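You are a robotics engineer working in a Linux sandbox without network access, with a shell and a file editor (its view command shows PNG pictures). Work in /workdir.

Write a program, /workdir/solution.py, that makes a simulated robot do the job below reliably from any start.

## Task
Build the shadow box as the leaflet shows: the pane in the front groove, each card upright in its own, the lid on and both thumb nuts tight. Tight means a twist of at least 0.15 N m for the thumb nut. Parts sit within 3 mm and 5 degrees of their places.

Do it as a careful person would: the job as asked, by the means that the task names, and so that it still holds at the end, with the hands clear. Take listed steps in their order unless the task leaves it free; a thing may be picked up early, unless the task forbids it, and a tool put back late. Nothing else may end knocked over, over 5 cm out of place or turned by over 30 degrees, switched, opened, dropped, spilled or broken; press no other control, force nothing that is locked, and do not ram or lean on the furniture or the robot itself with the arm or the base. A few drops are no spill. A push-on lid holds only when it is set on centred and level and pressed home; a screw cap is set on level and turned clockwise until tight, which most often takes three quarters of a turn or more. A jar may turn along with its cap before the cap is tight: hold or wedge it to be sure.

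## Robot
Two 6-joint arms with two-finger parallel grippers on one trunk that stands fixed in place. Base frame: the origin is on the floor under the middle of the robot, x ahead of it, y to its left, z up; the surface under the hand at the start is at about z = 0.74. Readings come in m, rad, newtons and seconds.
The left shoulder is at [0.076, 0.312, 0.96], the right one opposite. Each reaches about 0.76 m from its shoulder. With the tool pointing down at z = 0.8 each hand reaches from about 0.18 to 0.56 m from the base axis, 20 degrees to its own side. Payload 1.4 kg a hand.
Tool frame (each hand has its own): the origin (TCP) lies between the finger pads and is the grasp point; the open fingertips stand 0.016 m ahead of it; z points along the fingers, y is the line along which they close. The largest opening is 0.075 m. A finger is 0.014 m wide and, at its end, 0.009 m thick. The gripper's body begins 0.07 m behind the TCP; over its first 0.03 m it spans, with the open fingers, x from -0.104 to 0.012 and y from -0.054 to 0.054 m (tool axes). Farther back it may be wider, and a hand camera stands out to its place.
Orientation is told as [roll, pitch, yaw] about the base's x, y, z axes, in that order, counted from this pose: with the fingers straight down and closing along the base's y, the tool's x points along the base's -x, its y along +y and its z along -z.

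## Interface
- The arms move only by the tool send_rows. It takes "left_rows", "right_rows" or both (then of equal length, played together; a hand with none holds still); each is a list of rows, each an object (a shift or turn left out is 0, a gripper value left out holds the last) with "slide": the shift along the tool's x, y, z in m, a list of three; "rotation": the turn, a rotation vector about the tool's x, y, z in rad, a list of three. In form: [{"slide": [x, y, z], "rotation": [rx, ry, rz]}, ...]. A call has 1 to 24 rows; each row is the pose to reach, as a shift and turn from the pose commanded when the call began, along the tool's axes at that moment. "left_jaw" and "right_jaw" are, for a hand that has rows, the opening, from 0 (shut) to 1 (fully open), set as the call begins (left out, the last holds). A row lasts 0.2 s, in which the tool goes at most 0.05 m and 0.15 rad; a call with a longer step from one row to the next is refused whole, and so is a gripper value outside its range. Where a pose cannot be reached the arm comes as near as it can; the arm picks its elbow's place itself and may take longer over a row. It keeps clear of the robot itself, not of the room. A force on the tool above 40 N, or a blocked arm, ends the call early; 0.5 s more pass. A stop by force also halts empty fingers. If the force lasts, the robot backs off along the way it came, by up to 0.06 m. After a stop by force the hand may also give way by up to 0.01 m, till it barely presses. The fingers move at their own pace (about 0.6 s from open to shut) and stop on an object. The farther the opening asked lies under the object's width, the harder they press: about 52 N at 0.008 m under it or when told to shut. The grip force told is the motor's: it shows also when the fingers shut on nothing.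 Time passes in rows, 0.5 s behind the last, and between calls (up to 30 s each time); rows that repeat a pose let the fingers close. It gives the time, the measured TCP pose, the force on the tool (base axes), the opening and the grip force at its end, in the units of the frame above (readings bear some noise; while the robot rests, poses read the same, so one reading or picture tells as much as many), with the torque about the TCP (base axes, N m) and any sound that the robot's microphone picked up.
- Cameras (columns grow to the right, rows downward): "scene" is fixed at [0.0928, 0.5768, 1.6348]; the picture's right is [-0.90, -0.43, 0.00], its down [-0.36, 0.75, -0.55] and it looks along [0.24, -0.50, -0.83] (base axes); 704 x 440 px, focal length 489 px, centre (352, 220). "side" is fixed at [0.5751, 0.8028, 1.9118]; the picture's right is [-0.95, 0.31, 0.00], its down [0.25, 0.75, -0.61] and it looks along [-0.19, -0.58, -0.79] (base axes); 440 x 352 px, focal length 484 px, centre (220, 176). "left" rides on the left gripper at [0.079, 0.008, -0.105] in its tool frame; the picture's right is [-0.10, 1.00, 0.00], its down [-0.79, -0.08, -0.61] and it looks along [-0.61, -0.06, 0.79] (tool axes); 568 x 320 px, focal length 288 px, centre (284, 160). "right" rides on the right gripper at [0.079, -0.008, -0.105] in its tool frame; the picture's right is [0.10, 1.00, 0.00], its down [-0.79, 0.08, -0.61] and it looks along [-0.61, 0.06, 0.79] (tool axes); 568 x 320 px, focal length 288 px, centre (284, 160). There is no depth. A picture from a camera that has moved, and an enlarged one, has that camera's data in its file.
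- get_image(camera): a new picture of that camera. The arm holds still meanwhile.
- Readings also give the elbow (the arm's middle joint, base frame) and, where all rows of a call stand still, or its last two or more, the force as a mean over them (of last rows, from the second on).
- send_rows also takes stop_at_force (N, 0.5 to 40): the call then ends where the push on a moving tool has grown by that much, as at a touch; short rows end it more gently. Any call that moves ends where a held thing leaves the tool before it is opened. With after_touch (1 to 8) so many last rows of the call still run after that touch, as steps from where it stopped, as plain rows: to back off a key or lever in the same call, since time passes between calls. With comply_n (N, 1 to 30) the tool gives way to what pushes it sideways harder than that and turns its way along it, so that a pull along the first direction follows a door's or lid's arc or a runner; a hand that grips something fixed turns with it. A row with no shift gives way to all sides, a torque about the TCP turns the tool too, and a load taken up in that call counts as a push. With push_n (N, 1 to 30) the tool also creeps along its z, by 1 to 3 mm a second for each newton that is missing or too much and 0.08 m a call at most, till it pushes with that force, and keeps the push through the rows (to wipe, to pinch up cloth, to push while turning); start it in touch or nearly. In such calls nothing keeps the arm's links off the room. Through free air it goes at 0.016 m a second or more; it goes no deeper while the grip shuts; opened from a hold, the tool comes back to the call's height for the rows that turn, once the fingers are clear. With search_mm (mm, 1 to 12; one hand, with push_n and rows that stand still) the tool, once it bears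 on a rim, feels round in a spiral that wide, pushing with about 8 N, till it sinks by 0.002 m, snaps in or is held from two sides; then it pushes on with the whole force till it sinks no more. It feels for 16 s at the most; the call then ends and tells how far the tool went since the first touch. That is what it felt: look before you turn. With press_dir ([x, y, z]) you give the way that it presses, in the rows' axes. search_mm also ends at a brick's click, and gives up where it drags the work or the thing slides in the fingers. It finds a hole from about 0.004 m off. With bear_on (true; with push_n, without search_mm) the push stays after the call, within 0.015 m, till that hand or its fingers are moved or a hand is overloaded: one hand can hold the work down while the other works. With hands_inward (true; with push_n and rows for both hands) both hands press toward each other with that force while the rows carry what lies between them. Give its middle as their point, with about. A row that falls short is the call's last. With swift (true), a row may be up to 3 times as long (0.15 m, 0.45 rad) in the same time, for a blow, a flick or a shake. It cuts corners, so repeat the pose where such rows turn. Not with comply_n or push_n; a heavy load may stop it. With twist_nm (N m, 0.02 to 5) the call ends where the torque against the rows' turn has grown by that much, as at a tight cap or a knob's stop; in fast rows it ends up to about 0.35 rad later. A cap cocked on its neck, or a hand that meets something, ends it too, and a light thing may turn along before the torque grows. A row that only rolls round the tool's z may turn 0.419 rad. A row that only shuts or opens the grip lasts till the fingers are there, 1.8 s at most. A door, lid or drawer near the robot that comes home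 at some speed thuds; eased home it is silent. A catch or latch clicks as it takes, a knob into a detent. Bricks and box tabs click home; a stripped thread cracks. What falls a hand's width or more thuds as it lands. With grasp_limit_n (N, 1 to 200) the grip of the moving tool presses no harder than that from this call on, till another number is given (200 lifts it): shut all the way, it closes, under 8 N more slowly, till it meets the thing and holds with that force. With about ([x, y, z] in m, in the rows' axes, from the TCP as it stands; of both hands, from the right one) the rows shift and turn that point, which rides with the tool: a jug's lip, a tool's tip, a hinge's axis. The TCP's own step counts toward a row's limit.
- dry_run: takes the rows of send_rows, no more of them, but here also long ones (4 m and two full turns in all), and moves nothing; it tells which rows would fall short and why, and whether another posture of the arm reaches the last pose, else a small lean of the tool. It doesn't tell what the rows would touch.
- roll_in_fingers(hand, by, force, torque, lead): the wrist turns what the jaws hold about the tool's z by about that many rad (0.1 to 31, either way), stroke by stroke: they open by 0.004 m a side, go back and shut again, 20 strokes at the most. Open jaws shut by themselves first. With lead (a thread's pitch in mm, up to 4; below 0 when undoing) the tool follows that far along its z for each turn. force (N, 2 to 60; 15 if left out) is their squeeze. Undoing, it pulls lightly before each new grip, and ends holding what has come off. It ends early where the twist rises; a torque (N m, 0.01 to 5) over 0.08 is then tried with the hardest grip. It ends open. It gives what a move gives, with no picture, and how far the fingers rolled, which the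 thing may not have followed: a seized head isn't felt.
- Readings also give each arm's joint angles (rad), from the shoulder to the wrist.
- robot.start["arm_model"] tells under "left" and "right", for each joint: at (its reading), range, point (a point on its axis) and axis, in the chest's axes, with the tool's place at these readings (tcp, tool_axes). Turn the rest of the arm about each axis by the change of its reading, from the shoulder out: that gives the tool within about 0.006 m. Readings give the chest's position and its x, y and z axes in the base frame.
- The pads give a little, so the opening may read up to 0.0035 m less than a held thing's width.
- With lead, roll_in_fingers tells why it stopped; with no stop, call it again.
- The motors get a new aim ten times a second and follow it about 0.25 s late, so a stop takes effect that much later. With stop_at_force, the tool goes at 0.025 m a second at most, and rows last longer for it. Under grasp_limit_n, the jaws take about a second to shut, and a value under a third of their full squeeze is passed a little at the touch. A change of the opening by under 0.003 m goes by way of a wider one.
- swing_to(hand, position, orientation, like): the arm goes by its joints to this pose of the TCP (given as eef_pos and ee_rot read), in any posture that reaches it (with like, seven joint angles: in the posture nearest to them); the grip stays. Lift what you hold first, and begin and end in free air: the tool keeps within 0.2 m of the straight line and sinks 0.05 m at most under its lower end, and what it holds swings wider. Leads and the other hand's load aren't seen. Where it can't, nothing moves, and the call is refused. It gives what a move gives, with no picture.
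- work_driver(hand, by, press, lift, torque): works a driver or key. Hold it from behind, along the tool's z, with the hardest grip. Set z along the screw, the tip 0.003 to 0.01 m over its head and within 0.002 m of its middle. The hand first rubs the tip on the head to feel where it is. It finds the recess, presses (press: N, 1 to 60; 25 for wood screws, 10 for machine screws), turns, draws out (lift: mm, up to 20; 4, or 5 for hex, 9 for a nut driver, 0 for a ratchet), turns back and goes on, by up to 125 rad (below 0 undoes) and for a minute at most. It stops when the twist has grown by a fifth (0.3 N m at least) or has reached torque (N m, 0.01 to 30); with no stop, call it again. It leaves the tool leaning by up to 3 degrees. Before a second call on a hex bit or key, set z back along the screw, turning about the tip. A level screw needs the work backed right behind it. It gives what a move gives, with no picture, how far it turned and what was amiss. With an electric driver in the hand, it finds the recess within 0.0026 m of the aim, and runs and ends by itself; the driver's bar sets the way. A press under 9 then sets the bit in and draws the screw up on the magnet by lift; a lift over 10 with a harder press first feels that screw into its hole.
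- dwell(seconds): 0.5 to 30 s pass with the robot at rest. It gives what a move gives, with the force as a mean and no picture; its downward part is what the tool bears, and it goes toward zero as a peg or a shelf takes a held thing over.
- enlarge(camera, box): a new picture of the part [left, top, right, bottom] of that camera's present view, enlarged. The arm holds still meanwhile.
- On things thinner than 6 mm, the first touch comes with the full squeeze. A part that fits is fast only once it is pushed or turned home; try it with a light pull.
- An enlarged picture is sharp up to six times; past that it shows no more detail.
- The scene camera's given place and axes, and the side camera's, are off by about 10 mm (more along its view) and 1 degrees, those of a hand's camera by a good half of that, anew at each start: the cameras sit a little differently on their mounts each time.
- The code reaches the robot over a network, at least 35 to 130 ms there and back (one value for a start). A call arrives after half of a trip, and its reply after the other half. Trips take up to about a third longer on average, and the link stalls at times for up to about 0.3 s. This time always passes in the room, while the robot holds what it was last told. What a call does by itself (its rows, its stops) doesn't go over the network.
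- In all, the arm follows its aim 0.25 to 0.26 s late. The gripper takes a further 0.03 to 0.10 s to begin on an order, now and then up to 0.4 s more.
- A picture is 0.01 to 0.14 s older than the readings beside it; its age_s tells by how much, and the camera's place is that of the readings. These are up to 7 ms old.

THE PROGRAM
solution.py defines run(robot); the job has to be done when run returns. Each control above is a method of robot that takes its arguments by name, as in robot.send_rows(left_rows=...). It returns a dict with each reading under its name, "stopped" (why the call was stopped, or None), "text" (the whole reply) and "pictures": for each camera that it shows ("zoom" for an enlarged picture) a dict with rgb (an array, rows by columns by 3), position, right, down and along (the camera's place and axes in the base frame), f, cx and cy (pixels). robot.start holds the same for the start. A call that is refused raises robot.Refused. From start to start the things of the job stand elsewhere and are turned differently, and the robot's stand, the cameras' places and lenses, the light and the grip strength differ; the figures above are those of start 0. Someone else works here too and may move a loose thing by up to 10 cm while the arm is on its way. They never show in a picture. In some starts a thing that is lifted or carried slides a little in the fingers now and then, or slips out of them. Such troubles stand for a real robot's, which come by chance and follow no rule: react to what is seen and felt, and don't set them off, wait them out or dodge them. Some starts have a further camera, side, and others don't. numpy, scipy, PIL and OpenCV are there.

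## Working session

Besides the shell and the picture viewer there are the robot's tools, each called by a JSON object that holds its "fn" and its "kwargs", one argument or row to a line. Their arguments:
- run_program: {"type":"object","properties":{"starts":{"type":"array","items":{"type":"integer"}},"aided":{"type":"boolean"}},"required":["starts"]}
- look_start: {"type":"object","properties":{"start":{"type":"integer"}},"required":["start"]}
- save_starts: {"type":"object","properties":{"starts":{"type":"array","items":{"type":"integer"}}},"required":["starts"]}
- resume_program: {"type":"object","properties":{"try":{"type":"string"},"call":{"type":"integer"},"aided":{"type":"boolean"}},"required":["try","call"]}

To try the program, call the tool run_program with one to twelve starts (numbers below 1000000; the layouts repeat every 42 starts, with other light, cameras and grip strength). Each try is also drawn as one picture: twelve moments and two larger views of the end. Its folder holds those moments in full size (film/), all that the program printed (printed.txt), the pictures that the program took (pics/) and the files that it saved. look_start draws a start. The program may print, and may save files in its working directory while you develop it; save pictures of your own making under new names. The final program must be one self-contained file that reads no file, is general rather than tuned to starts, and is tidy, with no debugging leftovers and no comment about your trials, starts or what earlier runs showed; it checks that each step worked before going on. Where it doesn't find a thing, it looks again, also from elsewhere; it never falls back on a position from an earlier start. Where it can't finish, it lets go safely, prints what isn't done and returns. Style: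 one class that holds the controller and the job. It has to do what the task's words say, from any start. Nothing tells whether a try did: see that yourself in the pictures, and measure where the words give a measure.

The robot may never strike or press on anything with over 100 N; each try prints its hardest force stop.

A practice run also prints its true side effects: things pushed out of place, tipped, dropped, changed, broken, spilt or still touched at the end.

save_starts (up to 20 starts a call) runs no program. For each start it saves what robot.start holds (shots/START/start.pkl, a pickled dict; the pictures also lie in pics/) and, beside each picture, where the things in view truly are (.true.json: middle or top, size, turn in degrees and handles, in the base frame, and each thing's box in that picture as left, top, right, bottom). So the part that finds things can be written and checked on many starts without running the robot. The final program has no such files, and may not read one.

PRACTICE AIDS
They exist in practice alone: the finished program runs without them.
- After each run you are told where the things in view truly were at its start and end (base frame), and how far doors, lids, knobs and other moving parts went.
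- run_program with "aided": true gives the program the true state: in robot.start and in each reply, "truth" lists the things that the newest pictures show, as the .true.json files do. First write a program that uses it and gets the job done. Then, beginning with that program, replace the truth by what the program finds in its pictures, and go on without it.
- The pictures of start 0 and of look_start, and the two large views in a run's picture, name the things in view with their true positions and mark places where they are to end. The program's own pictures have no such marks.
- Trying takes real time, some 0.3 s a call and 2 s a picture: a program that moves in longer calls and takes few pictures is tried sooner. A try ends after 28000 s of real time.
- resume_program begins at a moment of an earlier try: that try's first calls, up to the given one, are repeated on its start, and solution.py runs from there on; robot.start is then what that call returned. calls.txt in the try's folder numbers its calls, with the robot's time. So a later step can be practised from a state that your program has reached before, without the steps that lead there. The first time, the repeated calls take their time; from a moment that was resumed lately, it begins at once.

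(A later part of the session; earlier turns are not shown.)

```bash
cd /workdir && cat src/h_sight.py src/i_plan.py
```

```text
    # ------------------------------------------------------------ seeing

    def lens(self, hand):
        """The hand's camera in the tool's frame."""
        return make_lens(self.robot.start['pictures'][hand], self.mount[hand])

    def framed(self, hand, tools, marks):
        """For each pose of the open hand, the share of the marks that its camera shows past the fingers."""
        lens, points = self.lens(hand), apply(inverse(tools), marks).reshape(-1, 3)
        shown = in_frame(lens, project(lens, points))
        for shape, pose in [(ARM[2][1], SAME), *fingers(WIDEST)]:
            shown &= ~hidden_by(shape, pose, lens.pose[:3, 3], points)
        return shown.reshape(len(tools), -1).mean(1)

    def look(self, hand, around=None):
        """A view from the hand's camera, enlarged to just show the points, if any are given."""
        lens, scale = self.lens(hand), 1.0
        pose, size = self.tool(hand) @ lens.pose, lens.size
        if around is not None:
            pixels = np.clip(project(lens, apply(inverse(self.tool(hand)), around)), 0, size)
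            scale = max(((np.ptp(pixels, axis=0) + 24) / size).max(), 0.2)
        if scale > 0.85:
            reply = self.robot.get_image(camera=hand)
        else:
            corner = np.clip((pixels.min(0) + pixels.max(0) - size * scale) / 2, 0, size * (1 - scale))
            reply = self.robot.enlarge(camera=hand, box=np.r_[corner, corner + size * scale].tolist())
        view = make_view(*reply['pictures'].values(), pose, self.gains[hand])
        view.hand, view.motors, view.opening = hand, self.joints(hand) - self.offsets[hand], self.opening(hand)
        view.arms = [self.arm(hand)[2]] + self.arm(hand)[-2:] + self.arm(OTHER[hand])
        view.blockers = view.arms
        return view

    def corners(self, *names):
        return np.vstack([apply(self.pose(name), np.vstack(self.things[name].shape.solids)) for name in names])

    def find(self, name, views, guesses, sigma=UPRIGHT, tries=3, parts=None):
        """The best fit of a thing and its riders to the views, begun at the likeliest of the guesses."""
        parts = parts or self.parts(name)
        parts = [part for part in parts if part[0].opaque] or parts
        for view in views:
            view.blockers = view.arms + [(TRUNK, SAME)] + self.placed(self.family(name))
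        starts = likely_poses(views, parts, guesses, tries) if len(guesses) > tries and parts[0][0].opaque else guesses
        if not len(starts):
            return fit([], parts, guesses[0], sigma)
        pixel = np.median([np.linalg.norm(starts[0][:3, 3] - view.pose[:3, 3]) / view.f for view in views])
        first = np.clip((20 if sigma is ANY_WAY else 8) * MM / pixel, 6, 24)
        reaches = (*np.geomspace(first, 4, 3 + (first > 12)).round(), 3, 2)
        return best_of(fit(views, parts, start, sigma, reaches, level(start) if sigma is UPRIGHT else start)
                       for start in starts)

    def viewpoints(self, hand, target, also=(), wanted=0.04):
        """Free and reachable poses from which the hand's camera sees the point just past the fingers."""
        low, high = (0, 12 * DEG, 0.24, -90 * DEG, -22 * DEG), (360 * DEG, 68 * DEG, 0.54, 90 * DEG, 22 * DEG)
        bearing, slant, distance, roll, pan = np.random.default_rng(0).uniform(low, high, (40000, 5)).T
        sight = turn(z=bearing + np.pi / 2) @ turn(x=np.pi - slant)
        cameras = shift(*target) @ sight @ shift(z=-distance) @ turn(z=roll) @ turn(x=-14 * DEG, y=pan)
        tools = cameras @ inverse(self.mount[hand])
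        joints, room = self.reach(hand, tools)
        good = np.flatnonzero((room > 0.1) & (tools[:, 2, 2] < -0.4) & (joints[:, 1] > -1.0))
        free = self.space(hand, WIDEST, also=also)(joints[good])
        good = good[free >= min(wanted, np.sort(free)[-30:].min(initial=wanted).clip(0.02))][:1200]
        odd = (np.square(pan / (22 * DEG)) + 3 * np.maximum(tools[:, 2, 2] + 0.7, 0)
               + np.maximum(abs(joints[:, 0] - 0.3) - 1, 0))
        return SimpleNamespace(tools=tools[good], joints=joints[good], sight=sight[good, :3, 2],
                               distance=distance[good], odd=odd[good])

    def look_from(self, hand, tool, around=None):
        self.travel(hand, tool, None if self.family(hand) else WIDEST)
        self.play(hand, [self.aim[hand]])
        return self.look(hand, around)

    def look_round(self, hand, target, count, farthest=0.46):
        """So many views of a point, from postures of the arm that differ as much as can be."""
        self.park(OTHER[hand])
        options = self.viewpoints(hand, target)
        plain = np.argsort(options.odd + 10 * np.maximum(options.distance - farthest, 0))[:250]
        features = np.c_[options.joints * [1, 1, 1, 1, 1.5, 0.6], options.sight][plain]
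        chosen = sorted(plain[spread_out(features, count + 1)[1:]], key=lambda k: options.joints[k, 5])
        return [self.look_from(hand, options.tools[index]) for index in chosen]

    def look_closely(self, name):
        """A view, if there is one to be had, of the thing's last place by the nearest free hand, past all else."""
        hand = min(self.free_hands(), key=lambda free: gap(self.tool(free), self.pose(name))[0])
        marks = apply(self.pose(name), sparse(self.things[name].shape.points, 12))
        options = self.viewpoints(hand, marks.mean(0))
        seen = in_sight((options.tools @ self.mount[hand])[:, :3, 3], marks, self.obstacles(self.family(name))[1:])
        costs = options.odd + 3 * options.distance + joint_way(options.joints, self.joints(hand)) - 3 * seen
        return [self.look_from(hand, tool) for tool in options.tools[np.argsort(costs)[:1]]]

    def overview(self, hand, place):
        x, y, lean, inward = place
        above = standing(x, -y * SIDE[hand], inward * DEG * SIDE[hand], 1.0)
        return self.look_from(hand, above @ DOWN @ turn(y=lean * DEG))

    def table_poses(self, step=8 * MM, turns=np.arange(0, 360, 10) * DEG):
        return standing(*grid(np.arange(0.14, 0.66, step), np.arange(-0.54, 0.38, step), turns).T)

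    def poses_near(self, pose, radius, step, turns):
        x, y, yaw = grid(*[np.arange(-radius, radius + step / 2, step)] * 2, turns).T
        return shift(x, y) @ pose @ turn(z=yaw)

    # ------------------------------------------------------------ calibration and survey

    def calibrate_mount(self, hand, views):
        """Finds how the camera sits on the hand from where it shows the open fingers."""
        own = [SimpleNamespace(**{**vars(view), 'pose': self.mount[hand], 'blockers': [(ARM[2][1], SAME)]})
               for view in views if view.hand == hand]
        parts = fingers(own[0].opening)
        start = likely_poses(own, parts, shift(*grid(*[np.arange(-15, 16, 2) * MM] * 3).T), 1)[0]
        found = fit(own, parts, start, [10 * MM] * 3 + [0.15 * DEG] * 3, (14, 9, 6, 4, 4), SAME)
        if found.share < 0.3:
            raise Stuck(f'the {hand} camera does not show the fingers')
        self.mount[hand] = inverse(found.pose) @ self.mount[hand]

    def aim_views(self, views):
        """Gives views the camera poses that follow from the calibration."""
        for view in views:
            joints = view.motors + self.offsets[view.hand]
            view.pose = link_poses(view.hand, joints)[2] @ self.mount[view.hand]
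            view.arms = view.arms[3:]
            own = arm_parts(view.hand, joints, view.opening)
            view.arms = [own[2]] + own[-2:] + view.arms

    def calibrate_joints(self, views, radius):
        """Finds each joint's offset, and the box, such that all views agree on where the box stands."""
        box, corners = self.pose('box'), grid((-0.089, 0.089), (-0.056, 0.056), (0, BOX_TOP * MM))
        guesses = self.poses_near(box, radius, radius / 8, np.arange(-8, 9, 4) * DEG)
        fits = [best_of(self.find('box', [view], starts, ANY_WAY, 2) for starts in (guesses, [box])) for view in views]
        seen = [(view, project(view, apply(found.pose, corners))) for view, found in zip(views, fits)
                if found.share > 0.42 and found.count > 60]
        prior = np.r_[np.tile([0.8, 0.6, 0.6, 1.6, 1.5, 2.5], 2) * DEG, np.tile([0.6 * MM] * 3 + [0.25 * DEG] * 3, 2)]

        def unpack(x):
            offsets, mounts = (x[:24] * prior).reshape(2, 2, 6)
            return (dict(zip(SIDE, offsets)), {hand: self.mount[hand] @ step_pose(m) for hand, m in zip(SIDE, mounts)},
                    box @ standing(x[24] * MM, x[25] * MM, x[26] * DEG, 0))

        def misses(x):
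            offsets, mounts, pose = unpack(x)
            errors = []
            for view, pixels in seen:
                camera = link_poses(view.hand, view.motors + offsets[view.hand])[2] @ mounts[view.hand]
                errors.append(project(SimpleNamespace(pose=camera, f=view.f, centre=view.centre),
                                      apply(pose, corners)) - pixels)
            return np.reshape(errors, (-1, 16))

        x, weights = np.zeros(27), np.ones(len(seen))
        for scale in (8, 4, 2, 1.5):
            x = least_squares(lambda y: np.r_[(misses(y) * weights[:, None]).ravel(), y[:24], y[24:] / 50], x).x
            errors = np.sqrt(np.mean(misses(x) ** 2, axis=1))
            weights = 1 / (1 + (errors / scale) ** 2)
        self.offsets, self.mount, box = unpack(x)
        self.put('box', box)
        self.aim_views(views)
        return [view for (view, _), error in zip(seen, errors) if error < 2]

    def find_box(self, views):
        """A first idea of where the box stands, before the arms are calibrated."""
        parts = [(SHAPES['box'], SAME), (SHAPES['studs'], SAME)]
        best = (0, None)
        for guess in likely_poses(views, parts[:1], self.table_poses(12 * MM, np.arange(0, 360, 15) * DEG), 6):
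            near = self.poses_near(guess, 0.04, 8 * MM, np.arange(-10, 11, 5) * DEG)
            fits = [self.find('box', [view], near, ANY_WAY, 1, parts) for view in views]
            found = max(fits, key=lambda f: f.count * f.share ** 2)
            if found.share > 0.45:
                best = max(best, (sum(f.count * f.share ** 2 for f in fits), found.pose), key=lambda pair: pair[0])
        if best[1] is not None:
            self.put('box', level(best[1]))
            self.put('studs', self.pose('box'), 'box')

    def calibrate(self):
        """Looks at the box from many postures of each arm. Gives the views."""
        views = [self.overview(hand, OVERVIEWS[0]) for hand in SIDE]
        for place in OVERVIEWS[1:]:
            views += [self.overview(hand, place) for hand in SIDE]
            for hand in SIDE:
                self.calibrate_mount(hand, views)
            self.aim_views(views)
            self.find_box(views)
            if 'box' in self.things:
                break
        else:
            raise Stuck('the box was not found')
        for _ in range(3):
            for hand in SIDE:
                views += self.look_round(hand, apply(self.pose('box'), [0, 0, 0.07]), 5)
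            self.calibrate_joints(views, 0.048)
            either_way = [self.find('box', views, [pose], BETWEEN_HANDS) for pose in self.pose('box') @ FACINGS]
            self.put('box', level(best_of(either_way).pose))
            agreeing = [view.hand for view in self.calibrate_joints(views, 0.008)]
            if min(agreeing.count(hand) for hand in SIDE) >= 4:
                return views
        raise Stuck('the arms could not be calibrated on the box')

    def mat_edge(self, views, strips):
        """The index of the last of these rows of points that lies on the mat."""
        mat, seen = np.zeros(len(strips)), np.full(len(strips), 3.0)
        for view in views:
            pixels = project(view, strips)
            sight = in_frame(view, pixels) * (1 - sample(covered(view, view.arms + self.placed()), pixels))
            mat += (likeness(MAT, sample(view.image, pixels)) * sight).sum(1)
            seen += sight.sum(1)
        return np.argmax(np.cumsum(mat / seen - 0.25))

    def find_room(self, views):
        """Finds the table's near edge, the wall beyond the mat's right edge, and the leaflet."""
        xs, ys = np.arange(0.28, 0.05, -0.01), np.arange(-0.38, -0.8, -0.01)
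        across = grid(xs, np.arange(-0.35, 0.25, 0.02), (TABLE,)).reshape(len(xs), -1, 3)
        lengthwise = grid(np.arange(0.25, 0.56, 0.02), ys, (TABLE,)).reshape(-1, len(ys), 3).swapaxes(0, 1)
        self.table_edge = xs[self.mat_edge(views, across)]
        self.unseen = [slab((-1, 2), (-2, min(ys[self.mat_edge(views, lengthwise)] - 0.01, -0.435)), (0, 2))]
        guesses = grid(np.arange(0.54, 0.8, 0.008), np.arange(-0.35, 0.3, 0.015), np.arange(-105, -74, 3) * DEG)
        for view in views:
            view.blockers = view.arms + self.placed()
        leaflet = likely_poses(views, [(SHAPES['leaflet'], SAME)], standing(*guesses.T), 1)
        if leaflet:
            self.put('leaflet', leaflet[0])
        else:
            self.unseen.append(slab((0.68, 2), (-2, 2), (0, 1.03)))

    def seek(self, name, views):
        """Seeks a thing on the table, clear of the others: round its last place if it had one, else everywhere."""
        step, new = (4 if name in NUTS else 8) * MM, name not in self.things
        if new:
            shape, sheets = SHAPES[name.split()[-1]], HOLDERS.get(name, ())
            parts = [(shape, SAME)] + [(SHAPES[sheet], slot) for sheet, slot in zip(sheets, IN_SLOTS)]
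            guesses = self.table_poses(step, np.arange(0, TURNS.get(name, 360), 9) * DEG)
        else:
            parts, turns = self.parts(name), np.arange(-63, 64, 9) * (name not in NUTS)
            guesses = self.poses_near(level(self.pose(name)), 0.136, step, np.unique(turns) * DEG)
        taken, middle = blocks_of(self.placed(self.family(name))), np.array([[0, 0, 0.003, 0.013]])
        found = self.find(name, views, guesses[clearance(moved_balls(guesses, middle), taken) > 0], parts=parts)
        alone = best_of(self.find(name, [view], [found.pose], BETWEEN_HANDS, parts=parts) for view in views)
        if not trusted(alone) or colour_score(views, parts, found.pose[None])[0] < 0.2:
            return False
        if new or gap(found.pose, self.pose(name))[0] > 0.025:
            self.homes[name] = level(found.pose)
        self.put(name, found.pose, shape=parts[0][0])
        for sheet, slot in zip(HOLDERS.get(name, ()) * new, IN_SLOTS):
            self.put(sheet, found.pose @ slot, name)
        return True

    def refind(self, name, views):
        """The best fit of a thing that stands on the table, near where it is thought to be."""
        found = self.find(name, views, [self.pose(name)])
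        if found.share < 0.45:
            near = self.poses_near(self.pose(name), 40 * MM, 4 * MM, np.arange(-9, 10, 3) * DEG * (name not in NUTS))
            return clearly_better(found, self.find(name, views, near, tries=2))
        return found

    def locate(self, name, views):
        """Corrects the pose of a thing that stands on the table. False if the views do not show it."""
        found = self.refind(name, views)
        if trusted(found):
            self.put(name, found.pose)
        return trusted(found) or self.seek(name, views)

    def sight(self, hand, name):
        """Locates a thing from where the hand is. If it seems displaced, the arm first gets time to come to rest."""
        found = self.refind(name, [self.look(hand)])
        if trusted(found) and gap(found.pose, self.pose(name))[0] < 8 * MM:
            self.put(name, found.pose)
            return True
        self.play(hand, [self.aim[hand]] * 15)
        return self.locate(name, [self.look(hand)])

    def hunt(self, name):
        """Looks for a thing that is not seen at its place: closely, then from one overview after another."""
        views, places = self.look_closely(name), list(OVERVIEWS)
        while not (views and self.seek(name, views)):
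            if not places:
                raise Stuck(f'the {name} was not found again')
            place = places.pop(0)
            views += [self.overview(hand, place) for hand in self.free_hands()]

    def survey(self):
        """Calibrates the arms and finds everything."""
        views, missing = self.calibrate(), [*HOLDERS, 'lid', *NUTS]
        fresh = views[:4]
        for place in (*OVERVIEWS[2:], None):
            missing = [name for name in missing if not self.seek(name, views if name in NUTS else fresh)]
            if not missing:
                return self.find_room(views)
            if place:
                views += [self.overview(hand, place) for hand in SIDE]
                fresh += views[-2:]
        raise Stuck('not found: ' + ', '.join(missing))

    # ------------------------------------------------------------ planning

    def ease(self, hand, poses, moves, grips):
        """For each pose of a thing and each grip, the least room that the arm has and leaves in these moves."""
        tools = [(poses @ move)[..., None, :, :] @ grips for move in moves]
        wrist = tools[-1][..., :2, :] @ inverse(WRIST_TO_TCP)[:, 3]
        apart = np.linalg.norm(wrist - shoulder(OTHER[hand])[:2, 3], axis=-1)
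        rooms = [self.reach(hand, tool)[1] for tool in tools]
        return np.min([*rooms, np.clip(2.5 * (apart - 0.27), 0.04, AMPLE)], axis=0)

    def pick_merits(self, hand, name):
        """How well each grip suits for taking the thing when its turn has come, the box aside."""
        kind, pose = KINDS[name], self.pose(name)
        tools, trunk = pose @ kind.grips, self.room[1:2]
        joints = joints_for(hand, tools)[0]
        balls, as_read = (arm_balls(hand, angles, kind.opening) for angles in (joints, joints - self.offsets[hand]))
        things = blocks_of(self.placed(['leaflet', *self.family('box'), *STEPS[:STEPS.index(name) + 1]]))
        merits = np.min([self.ease(hand, pose, LIFT, kind.grips), 20 * clearance(balls, things),
                         10 * clearance(balls, self.fixtures()[2:]) - 0.04, 8 * clearance(as_read, trunk) + 0.05,
                         12 * clearance(as_read[:, -len(finger_balls(0)):], trunk) - 0.1], axis=0)
        eyes = (shift(z=HOVER) @ tools @ self.mount[hand])[:, :3, 3]
        return merits + 0.05 * in_sight(eyes, pose[None, :3, 3], blocks_of([(TRUNK, SAME)]))

    def merits(self, hand, name, boxes, picks):
        """For each pose of the box, seat and grip: how well the hand can bring the thing to that seat."""
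        kind, usable = KINDS[name], np.flatnonzero(picks > min(0.02, picks.max() - 0.1))
        balls = arm_balls(hand, joints_for(hand, self.pose(name) @ kind.grips[usable])[0], kind.opening)
        balls = balls[:, (balls[..., 2] - balls[..., 3] < TABLE + STUD_TOP * MM + 0.02).any(0)]
        apart = np.array([clearance(balls, [(box, *BOX_BOUNDS)]) for box in boxes])
        taking = np.minimum(picks[usable], 20 * apart + 0.05)
        seats = boxes[:, None] @ kind.seats
        if name in NUTS:
            by_tilt = self.ease(hand, seats, kind.moves, kind.grips[:len(NUT_TILTS)])
            placing = np.minimum(by_tilt, by_tilt[..., :1])[..., usable % len(NUT_TILTS)]
        else:
            placing = self.ease(hand, seats, kind.moves, kind.grips[usable])
        merits = np.full((len(boxes), len(kind.seats), len(picks)), -1.0, np.float32)
        merits[..., usable] = np.minimum(placing, taking[:, None]) - self.awkward[hand, name][usable]
        return merits

    def options(self, name):
        """For each hand, seat and grip: how well the thing can be brought to its place as things stand."""
        boxes = self.pose('box')[None]
        return np.array([self.merits(hand, name, boxes, self.pick_merits(hand, name))[0] for hand in SIDE])

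    def prospects(self, name):
        """The options for the seats open to a thing, and those seats. A nut leaves the other a stud that suits."""
        table, seats = self.options(name), KINDS[name].seats
        if name not in NUTS:
            return table, seats
        ends = seats[:, 0, 3] > 0
        if name == NUTS[0]:
            second = self.options(NUTS[1])
            end = max((False, True), key=lambda e: min(table[:, ends == e].max(), second[:, ends != e].max() + 0.02))
        else:
            end = self.things[NUTS[0]].offset[0, 3] < 0
        return table[:, ends == end], seats[ends == end]

    def choose(self, name):
        """The best hand and grip for a thing, and the seats open to it."""
        table, seats = self.prospects(name)
        if table.max() < -0.25:
            raise Stuck(f'the {name} or its place is out of reach')
        hand, _, grip = np.unravel_index(table.argmax(), table.shape)
        return list(SIDE)[hand], KINDS[name].grips[grip], seats

    def box_merits(self, boxes):
        """How well all that is still to be done can be done with the box at these poses."""
        tasks = {}
        for name in STEPS[len(self.done):]:
            picks = {hand: self.pick_merits(hand, name) for hand in SIDE}
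            short = max(EASY + 0.05 - max(map(np.max, picks.values())), 0)
            best = np.max([self.merits(hand, name, boxes, picks[hand] + short).max(2) for hand in SIDE], axis=0)
            tasks[name] = best.reshape(len(boxes), 2, -1).max(2)
        nuts = [tasks.pop(name) for name in NUTS if name in tasks]
        merits = [task.max(1) for task in tasks.values()] + [np.minimum(nuts[0], nuts[-1][:, ::-1]).max(1)]
        return 0.8 * np.min(merits, axis=0) + 0.2 * np.mean(merits, axis=0)

    def holder_merits(self, name, poses):
        """How well the farthest sheet can be lifted from the holder at these poses."""
        sheet = [sheet for sheet in HOLDERS[name] if self.things[sheet].on == name][-1]
        kind, places = KINDS[sheet], poses @ self.things[sheet].offset
        return np.max([self.ease(hand, places, LIFT, kind.grips) - kind.awkward for hand in SIDE], axis=(0, 2)) + 0.05

    def handling(self, name):
        """For each hand and grip: how well the lid or a nut can be taken, or laid down, where it is."""
        kind, box = KINDS[name], [(self.pose('box'), *BOX_BOUNDS)]
        tools = self.pose(name) @ kind.grips
        apart = [clearance(arm_balls(hand, joints_for(hand, tools)[0], kind.opening), box) for hand in SIDE]
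        merits = np.minimum([self.pick_merits(hand, name) for hand in SIDE], 20 * np.array(apart) + 0.05)
        return merits - [self.awkward[hand, name] for hand in SIDE]

    def free_places(self, name, poses):
        """For each of these poses of a thing: whether it is clear of the others there, and whether on the table."""
        points = np.vstack([apply(offset, shape.points) for shape, offset in self.parts(name)])
        outline = np.c_[points, np.zeros(len(points))][spread_out(points * [1, 1, 0.2], 150)]
        blocks, there = self.obstacles(self.family(name))[1:], moved_balls(poses, outline)
        margin = min(12 * MM, clearance(moved_balls(level(self.pose(name)), outline), blocks) - 2 * MM)
        return np.array([clearance(there, blocks) > margin, there[..., 0].min(1) > self.table_edge - 0.01])

    def plan_shove(self, name, targets, merits_of):
        """The hand, grip and target with which moving a thing on the table gains most; None if it gains nothing."""
        kind, start, blocks = KINDS[name], level(self.pose(name)), self.obstacles(self.family(name))[1:]
        targets = targets[self.free_places(name, targets).all(0)]
        turns = abs(wrap(yaw_of(targets) - yaw_of(start)))
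        effort = np.linalg.norm(targets[:, :3, 3] - start[:3, 3], axis=1) + 0.06 * turns
        gains = (merits_of(targets) - merits_of(start[None]) - 0.15 * effort) * (effort > 0.015)
        for index in np.argsort(-gains)[:(gains > 0.01).sum()]:
            way = along(start, targets[index], np.linspace(0, 1, 12))
            if not self.free_places(name, way)[0].all():
                continue
            options = []
            for hand in self.free_hands():
                merits = np.minimum(self.ease(hand, way, LIFT[:1], kind.grips).min(0),
                                    self.ease(hand, start, LIFT, kind.grips)) - self.awkward[hand, name]
                for grip in np.argsort(-merits)[:min((merits > 0.03).sum(), 6)]:
                    joints = joints_for(hand, way @ kind.grips[grip])[0]
                    smooth = abs(np.diff(joints, axis=0)).max() < 0.5
                    if smooth and clearance(arm_balls(hand, joints, kind.opening), blocks).min() > 0.01:
                        options.append((merits[grip], hand, grip))
            if options:
                _, hand, grip = max(options)
                return hand, kind.grips[grip], targets[index]
        return None

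    def plan_box(self, name):
        if not self.done and self.box_merits(self.pose(name)[None])[0] < EASY:
            places = grid(np.arange(0.26, 0.47, 0.02), np.arange(-0.18, 0.11, 0.02), np.arange(0, 360, 15) * DEG)
            return self.plan_shove(name, standing(*places.T), self.box_merits)
        return None

    def plan_part(self, name):
        """The hand, grip and place for laying down the lid or a nut anew, if no grip suits it both here and there."""
        start, merit = self.pose(name), self.prospects(name)[0].max()
        if name in SHEETS or merit > 0.02:
            return None
        turns = (0,) if name in NUTS else np.arange(-2, 3) * 30 * DEG
        targets, taking, plan = self.poses_near(level(start), 0.16, 0.04, turns), self.handling(name), None
        for target in targets[self.free_places(name, targets).all(0) & (targets[:, 1, 3] < 0.3)]:
            self.put(name, target)
            both, effort = np.minimum(taking, self.handling(name)), np.dot(gap(start, target), (0.15, 0.01)) + 0.01
            score = min(both.max(), self.prospects(name)[0].max()) - effort if both.max() - effort > merit else merit
            if score > merit:
                hand, grip = np.unravel_index(both.argmax(), both.shape)
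                merit, plan = score, (list(SIDE)[hand], KINDS[name].grips[grip], target)
        self.put(name, start)
        return plan

    def plan_holder(self, name):
        if self.family(name)[1:] and self.holder_merits(name, self.pose(name)[None])[0] < (0.03 if self.done else EASY):
            targets = self.poses_near(self.homes[name], 0.044, 5.5 * MM, np.linspace(-25, 25, 11) * DEG)
            targets = targets[np.linalg.norm(targets[:, :3, 3] - self.homes[name][:3, 3], axis=1) < 44.5 * MM]
            return self.plan_shove(name, targets, lambda poses: self.holder_merits(name, poses))
        return None
```

```bash
cd /workdir && sed -n 1,270p src/j_job.py
```

```text
    # ------------------------------------------------------------ taking and placing

    def approach(self, hand, name, grip):
        tool = self.pose(name) @ grip
        self.make_way(hand, [self.raised(hand, tool, 0.13), tool])
        return self.travel(hand, self.raised(hand, tool, HOVER), KINDS[name].opening)

    def grasp(self, hand, name, grip):
        """Looks at the thing from just above and grips it. A grip that fails at the expected place is marked down."""
        stand, expected = self.things[name].on or name, self.pose(name)
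        above = self.approach(hand, name, grip)
        if above and not self.sight(hand, stand):
            self.hunt(stand)
            above = close(expected, self.pose(name)) and self.approach(hand, name, grip)
        if not close(expected, self.pose(name)):
            return False
        if above and self.take(hand, name, grip):
            return True
        self.awkward[hand, name] += [0.1 * (gap(grip, other)[1] < 0.1) for other in KINDS[name].grips]
        return False

    def take(self, hand, name, grip):
        """Goes down round the thing and shuts the jaws. If they do not hold it then, the hand rises again."""
        goal = self.pose(name) @ grip
        if (self.settle(hand, shift(z=0.024) @ goal, 4 * MM, stop_at_force=20)
                and self.slide(hand, goal, stop_at_force=12) and self.settle(hand, goal, 2 * MM)):
            if self.pinch(hand, name):
                off = step_between(self.tool(hand), goal) * [1, 0, 1, 0, 1, 0]
                self.put(name, self.tool(hand) @ step_pose(off) @ inverse(grip), hand)
                self.taken[hand] = SimpleNamespace(pose=self.pose(name), offset=self.things[name].offset)
                return True
            self.set_jaws(hand, KINDS[name].opening)
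        self.rise(hand, HOVER)
        return False

    def pinch(self, hand, name):
        """Shuts the jaws. True if their opening then suits the thing."""
        self.set_jaws(hand, 0)
        least, most = KINDS[name].widths
        return least < self.opening(hand) < most

    def release(self, hand, name, pose, on=None):
        """Lets go of the thing, which then lies at this pose, and lifts the hand off."""
        self.put(name, pose, on)
        self.set_jaws(hand, 16 * MM if name in SHEETS else KINDS[name].opening)
        self.rise(hand, 0.06)

    def lay_down(self, hand, pose):
        """Carries what the hand holds over all else, and sets it down at this pose."""
        name = self.family(hand)[0]
        place = pose @ inverse(self.things[name].offset)
        hover = self.raised(hand, place, 0.035)
        self.rise(hand, 0.1)
        self.make_way(hand, [hover])
        if self.travel(hand, hover):
            self.settle(hand, hover)
            if not self.slide(hand, place, 0.005, stop_at_force=8) and name in SHEETS:
                self.feel_down(hand)
        else:
            self.slide(hand, shift(z=place[2, 3] - self.tool(hand)[2, 3]) @ self.tool(hand), 0.005, stop_at_force=8)
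        self.release(hand, name, level(self.pose(name)))

    def shove(self, hand, name, tool):
        """Takes the hand to this pose, with a holder sliding on the table or the box just above it, and lets go."""
        lift = shift(z=26 * MM * (name == 'box'))
        self.slide(hand, lift @ self.tool(hand), 0.006)
        self.slide(hand, lift @ tool, 0.008)
        self.settle(hand, lift @ tool, 3 * MM)
        self.slide(hand, inverse(lift) @ self.tool(hand), 0.006)
        self.release(hand, name, level(self.pose(name)))

    def move(self, name, hand, grip, target):
        """Moves a thing to another place on the table, and looks where it has got to."""
        self.make_way(hand, [self.pose(name) @ grip, target @ grip])
        if not self.grasp(hand, name, grip):
            return
        if name in STEPS:
            self.lay_down(hand, target)
        else:
            self.shove(hand, name, target @ grip)
        if not self.sight(hand, name):
            self.hunt(name)

    def arrange(self, part):
        """Brings the far sheets, the box and the part that is due within easy reach."""
        planners = {**dict.fromkeys(HOLDERS, self.plan_holder), 'box': self.plan_box, part: self.plan_part}
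        for _ in range(4):
            plans = 0
            for name, planner in planners.items():
                plan = planner(name)
                if plan:
                    self.move(name, *plan)
                    plans += 1
            if not plans:
                return

    def best_seat(self, hand, name, seats):
        """The seat that the hand reaches best as it holds the thing; at a nut it has to stand upright too."""
        grips = [inverse(self.things[name].offset)]
        if name in NUTS:
            grips.append(turn(z=yaw_of(grips[0] @ DOWN)) @ ON_NUT)
        places = self.pose('box') @ seats
        rooms = [self.reach(hand, places @ move @ grip)[1] for move in KINDS[name].moves for grip in grips]
        return seats[np.min(rooms, axis=0).argmax()]

    def watch(self, hand, name, seat, anew=False):
        """Sends the other hand to where its camera shows the box and the thing (anew: not where it has looked from)."""
        other, tool = OTHER[hand], self.tool(hand)
        self.watched = self.mismatch = None
        self.vantages = self.vantages if anew else []
        marks = [apply(self.pose(part), sparse(self.things[part].shape.points, 16)) for part in (name, 'box')]
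        lowest = joints_for(hand, self.over(name, seat, 0) if self.family(hand) else tool)[0]
        options = self.viewpoints(other, np.mean(marks, axis=(0, 1)), self.keep_out(hand, lowest[None]), 0.025)
        eyes = (options.tools @ self.mount[other])[:, :3, 3]
        seen = (in_sight(eyes, marks[0], blocks_of(self.arm(hand))) * self.framed(other, options.tools, marks[0])
                + in_sight(eyes, marks[1], blocks_of(arm_parts(hand, lowest, 0.02)) + self.room[1:2])
                * self.framed(other, options.tools, marks[1]))
        plain = in_sight(marks[0].mean(0) + 0.6 * options.sight, marks[0], self.fixtures()[-1:])
        facing = np.minimum(abs(options.sight @ tool[:3, :2]), (0, 0.6) if name in SHEETS else (0.55, 0.35)).sum(1)
        way = joint_way(options.joints, self.joints(other))
        stale = sum(np.maximum(1 - np.linalg.norm(eyes - eye, axis=1) / 0.14, 0) for eye in self.vantages)
        merits = (1.5 * seen + facing + 0.75 * plain * (name in ('snow', 'pane')) - 2 * abs(options.distance - 0.33)
                  - 0.3 * (way + options.odd) - 0.7 * stale)
        while np.isfinite(merits).any():
            best = merits.argmax()
            if self.route(other, options.joints[best], WIDEST)[1] and self.travel(other, options.tools[best], WIDEST):
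                break
            merits[joint_way(options.joints, options.joints[best]) < 0.12] = -np.inf
        self.play(other, [self.aim[other]])
        self.vantages.append((self.tool(other) @ self.mount[other])[:3, 3])

    def watched_box(self, view):
        """The box as the watching hand sees it, or as it saw it before more of it got hidden; None if it does not."""
        found, before = self.refind('box', [view]), self.watched
        unmoved = before and found.share > 0.2 and gap(before.pose, found.pose)[0] < 8 * MM
        if unmoved and before.count > 1.4 * found.count:
            return before
        return found if trusted(found) else None

    def observe(self, hand, name):
        """Measures the box for this hand. Gives the views that show it, this hand's first, set to agree on it."""
        far, near = self.look(OTHER[hand], self.corners('box', name)), self.look(hand)
        self.watched = self.watched_box(far)
        guess, sigma = self.watched.pose if self.watched else self.pose('box'), BETWEEN_HANDS
        if self.watched and self.mismatch is not None:
            guess, sigma = self.mismatch @ guess, BETWEEN_HANDS / 3
        near.box = self.find('box', [near], [guess], sigma)
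        seen = trusted(near.box)
        if not seen:
            near.box = fit([], [], guess, sigma)
        self.put('box', near.box.pose)
        if not self.watched:
            return [near] if seen else []
        mismatch = near.box.pose @ inverse(self.watched.pose)
        if seen:
            self.mismatch = mismatch
        far.pose, far.box = mismatch @ far.pose, SimpleNamespace(pose=near.box.pose, firm=self.watched.firm)
        return [near, far]

    def gauge(self, hand, views):
        """The tool pose that the held thing seems to have in the views, however it has slid in the fingers."""
        tool, name = self.tool(hand), self.family(hand)[0]
        as_taken = tool @ self.taken[hand].offset @ inverse(self.things[name].offset)
        held = self.find(hand, views, [tool, as_taken][:1 + (gap(tool, as_taken)[0] > 3 * MM)], IN_FINGERS)
        if held.share < 0.4:
            x, z, angle = grid((-0.018, -0.006, 0.006, 0.018), (-0.005, 0.005, 0.015), np.arange(-24, 25, 8) * DEG).T
            held = clearly_better(held, self.find(hand, views, tool @ shift(x, 0, z) @ turn(y=angle), IN_FINGERS, 6))
        if name in NUTS:
            starts = tool @ shift(*np.outer(self.mount[hand][:3, 3], (-0.04, 0, 0.04)))
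            others = [fit(views, self.parts(hand), start, IN_FINGERS, (3, 3, 2), tool) for start in starts]
            held = best_of([held, *others])
        return held

    def align(self, hand, name):
        """Measures the box, and how the hand holds the thing. False if either is not seen."""
        views = self.observe(hand, name)
        held = views and self.gauge(hand, views)
        if not (held and trusted(held, self.things[name].shape.opaque)):
            return False
        box, tool = self.pose('box'), held.pose
        if len(views) == 2:
            near, far = views
            box, tool = reconcile((near.box, fit([near], self.parts(hand), tool, IN_FINGERS, (3, 2))),
                                  (far.box, fit([far], self.parts(hand), tool, BETWEEN_HANDS, (6, 4, 3, 2))))
        self.put('box', box)
        self.put(name, tool @ self.things[name].offset, hand)
        return True

    def misfit(self, name, seat):
        """How far the thing's lower corners are off its seat: sideways at most, and above it at least and at most."""
        shape = self.things[name].shape
        corners = grid(*zip(shape.low[:2], shape.high[:2]), (0,)) * (name not in NUTS)
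        off = apply(inverse(self.pose('box') @ seat) @ self.pose(name), corners) - corners
        return SimpleNamespace(aside=np.hypot(off[:, 0], off[:, 1]).max(), low=off[:, 2].min(), high=off[:, 2].max())

    def inspect(self, hand, name, seat, heights):
        """Measures how a thing that was let go sits in the box, given the heights (mm) at which it may be."""
        views = self.observe(hand, name)
        if views:
            guesses = self.pose('box') @ seat @ shift(z=np.array(heights) * MM)
            fits = [self.find(name, views, [guess], ON_SEAT) for guess in guesses]
            found = max(fits, key=lambda one: one.share + 0.06 * (one is fits[0]))
            if trusted(found):
                self.put(name, found.pose, 'box')
                return self.misfit(name, seat)
        return None

    def seated(self, hand, name, seat, heights):
        """Whether the thing is seen to sit on its seat; the other hand looks from elsewhere before it says no."""
        for anew in (False, True):
            if anew:
                self.watch(hand, name, seat, anew)
            off = self.inspect(hand, name, seat, heights)
            self.put(name, self.pose('box') @ seat, 'box')
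            if off and off.aside < 3 * MM and off.high < 2.5 * MM:
                return True
        return False

    def over(self, name, seat, height):
        """The tool pose that holds the thing so many mm above its seat."""
        return self.pose('box') @ seat @ shift(z=height * MM) @ inverse(self.things[name].offset)

    def fetch(self, name):
        """Picks the thing up. Gives the hand and the seats that are open to it."""
        for _ in range(6):
            self.arrange(name)
            hand, grip, seats = self.choose(name)
            if self.grasp(hand, name, grip):
                self.rise(hand, 0.13)
                return hand, seats
        raise Stuck(f'the {name} could not be picked up')

    def centre(self, hand, name, seat, height, leeway):
        """Brings the held thing to that height (mm) straight above its seat. False if that cannot be seen to be so."""
        for attempt in range(7):
            box = self.pose('box')
            if not self.align(hand, name) or not close(box, self.pose('box')):
                return False
            off = self.misfit(name, seat)
            if off.aside < (leeway + 0.15 * attempt) * MM and off.high < (height + 4) * MM:
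                return True
            self.slide(hand, self.over(name, seat, height), 0.006, stop_at_force=12)
            self.settle(hand, self.over(name, seat, height), MM)
        return False

    def lower(self, hand, name, seat, height):
        return self.slide(hand, self.over(name, seat, height), 0.005, stop_at_force=12)

    def set_down(self, name, lowering):
        """Fetches the thing and tries to lower it into place, backing off and looking anew after each miss."""
        hand, seats = self.fetch(name)
        clear = KINDS[name].moves[-1][2, 3]
        for attempt in range(6):
            seat = self.best_seat(hand, name, seats)
            hover = self.raised(hand, self.over(name, seat, clear / MM), 0.012)
            self.make_way(hand, [hover])
            if not self.travel(hand, hover, step=0.025):
                continue
            self.watch(hand, name, seat, attempt > 0)
            if lowering(hand, name, seat):
                return hand, seat
            self.rise(hand, max(clear - self.misfit(name, seat).low, 0.005), step=0.008)
            if not self.locate('box', [self.look(OTHER[hand])]):
                self.hunt('box')
        raise Stuck(f'the {name} does not go into its place')

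    # ------------------------------------------------------------ the steps of the leaflet

    def lower_sheet(self, hand, name, seat):
```

```bash
cd /workdir && sed -n 270,520p src/j_job.py; cat tmp/z_run.py; cat final.sh; cat mk.sh
```

```text
    def lower_sheet(self, hand, name, seat):
        if not self.centre(hand, name, seat, 105, 2.0):
            return False
        for height in (88, 55):
            if not (self.lower(hand, name, seat, height) and self.align(hand, name)):
                return False
            off = self.misfit(name, seat)
            if off.aside > 4.5 * MM or off.low > (height + 8) * MM:
                return False
        heights = np.arange(55, 5, -1)
        height = heights[self.above_box(self.over(name, seat, heights)) > 2 * MM].min(initial=55)
        with suppress(Slipped):
            self.lower(hand, name, seat, height)
        return not self.family(hand) or self.misfit(name, seat).low < (height + 10) * MM

    def above_box(self, tools):
        """How far the shut fingers are from the box and its studs at these tool poses."""
        blocks = blocks_of((SHAPES[part], self.pose('box')) for part in ('box', 'studs'))
        return clearance(moved_balls(tools, finger_balls(3 * MM, 4 * MM)), blocks)

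    def press_home(self, hand, name):
        """Presses on a sheet's top with the shut fingers. True if it is felt to be down in its groove."""
        kind, pose = KINDS[name], self.pose(name)
        tool = pose @ kind.grips[np.argmax(self.ease(hand, pose, LIFT, kind.grips) - 4 * kind.awkward)]
        self.make_way(hand, [tool])
        for _ in range(2):
            self.travel(hand, self.raised(hand, tool, HOVER), 0)
            self.slide(hand, shift(z=(SHEET_DEPTH - 3) * MM) @ tool, 0.005, stop_at_force=10)
            height = self.above_box(self.tool(hand))
            self.rise(hand, HOVER)
            if height < 1.5 * MM:
                return True
        return False

    def insert(self, name):
        """Slides a sheet down its groove."""
        hand, seat = self.set_down(name, self.lower_sheet)
        self.release(hand, name, self.pose('box') @ seat, 'box')
        if not (self.seated(hand, name, seat, (0, 6, 12, 18)) or self.press_home(hand, name)):
            raise Stuck(f'the {name} does not sit in its groove')
        self.put(name, self.pose(name), 'box', SEATED[name])

    def lower_lid(self, hand, name, seat):
        if not self.centre(hand, name, seat, 21, 1.2):
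            return False
        self.lower(hand, name, seat, 0)
        held = self.gauge(hand, [self.look(hand)])
        if trusted(held):
            self.put(name, held.pose @ self.things[name].offset, hand)
        return trusted(held) and self.misfit(name, seat).high < 11 * MM

    def put_lid_on(self, name):
        hand, seat = self.set_down(name, self.lower_lid)
        self.lower(hand, name, seat, -1)
        self.release(hand, name, self.pose('box') @ seat, 'box')
        if not self.seated(hand, name, seat, (0, 6)):
            raise Stuck('the lid does not lie on the box')

    def touch_stud(self, hand, name, aim):
        """Lowers the nut at this aim till it bears, and measures it there. False if it is not seen."""
        if not self.centre(hand, name, aim, 13, 1.2):
            return False
        self.lower(hand, name, aim, THREAD_START - 3)
        return self.align(hand, name)

    def held_by_thread(self, hand, name, seat):
        """Lifts the nut a little. If it is then seen to have stayed on the stud, the hand comes down again."""
        resting, height = self.tool(hand), self.misfit(name, seat).low
        self.rise(hand, 0.012, step=0.005)
        if not self.align(hand, name) or self.misfit(name, seat).low > height + 3 * MM:
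            return False
        self.slide(hand, resting, 0.005)
        return self.align(hand, name)

    def lower_nut(self, hand, name, seat):
        """Sets the nut on the stud. If it lands on the tip, the hand feels for the way on, then tries to each side."""
        def heights():
            """How high the nut is seen to be, and how high the arm feels itself to be."""
            return np.array([self.misfit(name, seat).low, self.tool(hand)[2, 3]])

        def at_thread(aside, above):
            return self.misfit(name, seat).aside < aside * MM and abs(heights()[0] - THREAD_START * MM) < above * MM

        if not self.touch_stud(hand, name, seat):
            return False
        on_tip = heights()
        if at_thread(2, 1.3) or self.feel_down(hand) and self.align(hand, name) and at_thread(3, 4.3):
            return True
        for aim in seat @ NUT_AIMS:
            if self.held_by_thread(hand, name, seat):
                return True
            if not self.touch_stud(hand, name, aim):
                break
            if at_thread(3.8, 4.3) and (on_tip - heights()).min() > 1.8 * MM:
                return True
        return False

    def plan_stroke(self, hand, seat):
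        """The seat, turned to the middle of the hand's range of angles on the nut, and half that range."""
        angles = self.angle_on(hand, seat) + np.arange(-60, 61) * 0.05
        joints, room = self.reach(hand, self.round_stud(seat, angles))
        merits = np.minimum(room / 0.1, self.space(hand, NUT_JAWS, self.family('box'))(joints) / 0.02)
        best = 50 + merits[50:71].argmax()
        blocked = np.flatnonzero(merits < min(1, merits[best] - 0.2))
        low, high = blocked[blocked < best].max(initial=0) + 1, blocked[blocked > best].min(initial=120) - 1
        return seat @ turn(z=angles[(low + high) // 2]), min(high - low, 50) * 0.025

    def round_stud(self, seat, angles):
        return self.pose('box') @ seat @ turn(z=angles) @ ON_NUT

    def angle_on(self, hand, seat):
        return yaw_of(inverse(self.pose('box') @ seat) @ self.tool(hand) @ DOWN)

    def roll(self, hand, seat, end, **options):
        """Turns the hand about the stud to that angle. Gives the angle turned, and whether it was stopped."""
        start = self.angle_on(hand, seat)
        path = joints_for(hand, self.round_stud(seat, np.linspace(start, end, 60)))[0]
        stopped = not self.play(hand, self.paced(hand, path, 0.025), **options)
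        return start - self.angle_on(hand, seat), stopped

    def regrip(self, hand, name, seat, angle):
        """Lets go of the nut on its stud, turns the hand back to that angle and grips the nut again."""
        for _ in range(3):
            self.set_jaws(hand, NUT_JAWS)
            self.roll(hand, seat, angle)
            self.locate('box', [self.look(hand)])
            self.settle(hand, self.round_stud(seat, angle), 2 * MM)
            if self.pinch(hand, name):
                return
        raise Slipped(hand, name)

    def tighten(self, hand, seat, start):
        """Turns the gripped nut slowly, bearing down so that the box stays put. True if the twist is reached."""
        path = joints_for(hand, self.round_stud(seat, start - np.r_[np.zeros(6), np.arange(1, 19) * 0.03]))[0]
        self.play(hand, path - path[0] + self.aim[hand], push_n=15, twist_nm=0.42)
        return 'torque' in (self.now['stopped'] or '')

    def draw_back(self, seat, stud):
        """Aims the next stroke a little toward the stud's first place, if the box has been dragged from there."""
        drift = (stud - self.pose('box') @ seat)[:2, 3]
        length = np.linalg.norm(drift)
        if length > 4 * MM:
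            self.put('box', shift(*drift / length * min(length - 4 * MM, 3 * MM)) @ self.pose('box'))

    def screw_on(self, name):
        """Sets a nut on its stud and turns it down stroke by stroke till it is tight."""
        hand, seat = self.set_down(name, self.lower_nut)
        seat = seat @ turn(z=self.angle_on(hand, seat))
        sweep = joints_for(hand, self.round_stud(seat, np.linspace(-1.5, 1.5, 5)))[0]
        self.park(OTHER[hand], self.keep_out(hand, sweep))
        stud = self.pose('box') @ seat
        self.slide(hand, stud @ shift(z=-2 * MM) @ turn(z=-0.6) @ inverse(stud) @ self.tool(hand))
        total, stopped = 0.6, False
        while total < 9 * 2 * np.pi:
            height = max(THREAD_START * MM - total / (2 * np.pi) * PITCH, 0)
            self.put(name, self.pose('box') @ seat @ shift(z=height), 'box')
            seat, half = self.plan_stroke(hand, seat)
            self.regrip(hand, name, seat, half)
            if stopped and self.tighten(hand, seat, half):
                break
            self.draw_back(seat, stud)
            turned, stopped = self.roll(hand, seat, -half, twist_nm=0.2)
            total += max(turned, 0.5)
        else:
            raise Stuck(f'the {name} does not get tight')
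        self.release(hand, name, self.pose('box') @ seat, 'box')
        self.watch(hand, name, seat)
        if not self.seated(hand, name, seat, (0, 5)):
            raise Stuck(f'the {name} is stuck above the lid')

    def swing_upright(self, name, leaning, depth):
        """Guides the top of a leaning sheet, between the open fingers, over its slot, into which it then drops."""
        hand, grip, _ = self.choose(name)
        slot = self.pose(name)
        lean = step_between(slot, leaning)[3] * np.linspace(1, 0, 20)
        foot = shift(*(leaning - slot)[:3, 3]) @ slot
        tops = apply(foot @ turn(x=lean), [[0, 0, SHEET_HIGH * MM]])[:, 0]
        tips = apply(slot @ grip, finger_balls(0)[:, :3])[:, 2].min()
        tools = shift(*(tops - [*slot[:2, 3], tips + depth]).T) @ slot @ grip
        self.make_way(hand, tools[:1])
        if (self.travel(hand, self.raised(hand, tools[0], 0.035), 14 * MM)
                and self.settle(hand, tools[0], stop_at_force=12)
                and self.play(hand, self.paced(hand, joints_for(hand, tools)[0], 0.005), stop_at_force=12)):
            self.settle(hand, tools[-1])
            self.set_jaws(hand, 6 * MM)
        self.release(hand, name, slot, self.things[name].on)

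    def recover_sheet(self, name):
        """Finds a sheet that has fallen back on its holder, and stands it up in its slot if it leans."""
        holder = next(holder for holder, sheets in HOLDERS.items() if name in sheets)
        slot = IN_SLOTS[HOLDERS[holder].index(name)]
        for depth in (10, 12, 14, 16):
            self.put(name, self.pose(holder) @ slot)
            views = self.look_closely(name)
            if not (views and self.locate(holder, views)):
                break
            self.put(name, self.pose(holder) @ slot, holder)
            shifts = self.pose(name) @ shift(np.arange(-24, 25, 8) * MM)
            fits = [self.find(name, views, shifts @ rest, IN_HOLDER) for rest in SHEET_RESTS]
            found = best_of(fits)
            if not trusted(found, SHAPES[name].opaque):
                break
            if found is fits[0]:
                return self.put(name, found.pose, holder)
            self.swing_upright(name, found.pose, depth * MM)
        raise Stuck(f'the {name} has fallen')

    def recover(self, hand, name):
        """Finds a thing that has slipped out of the hand: a sheet on its holder, anything else on the table."""
        self.release(hand, name, level(self.pose(name)))
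        if name in SHEETS:
            self.recover_sheet(name)
        else:
            self.hunt(name)

    def carry_out(self, name):
        """Does one step of the leaflet, anew if something slips out of a hand."""
        step = self.insert if name in SHEETS else self.screw_on if name in NUTS else self.put_lid_on
        for _ in range(4):
            try:
                return step(name)
            except Slipped as slip:
                self.recover(slip.hand, slip.name)
        raise Stuck(f'the {name} keeps slipping')

    def build(self):
        """Does the job as far as it can be done, whatever the trouble, and leaves both hands empty and clear."""
        try:
            self.survey()
            for name in STEPS:
                self.carry_out(name)
                self.done.append(name)
        except Exception as trouble:
            print(f'Stopped: {trouble}. Not done: {", ".join(STEPS[len(self.done):])}.')
        for hand in sorted(SIDE, key=lambda one: bool(self.family(one))):
            with suppress(Stuck):
                if self.family(hand):
                    self.lay_down(hand, self.taken[hand].pose)
            self.park(hand)


def run(robot):
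    ShadowBoxBuilder(robot).build()
#!/bin/bash
cat src/*.py tmp/z_run.py > solution.py && python -c "import solution"
#!/bin/bash
# mk.sh [main-file]: development build
cat src/*.py tmp/debug.py ${1:-tmp/main.py} > solution.py && python -c "import solution"
```

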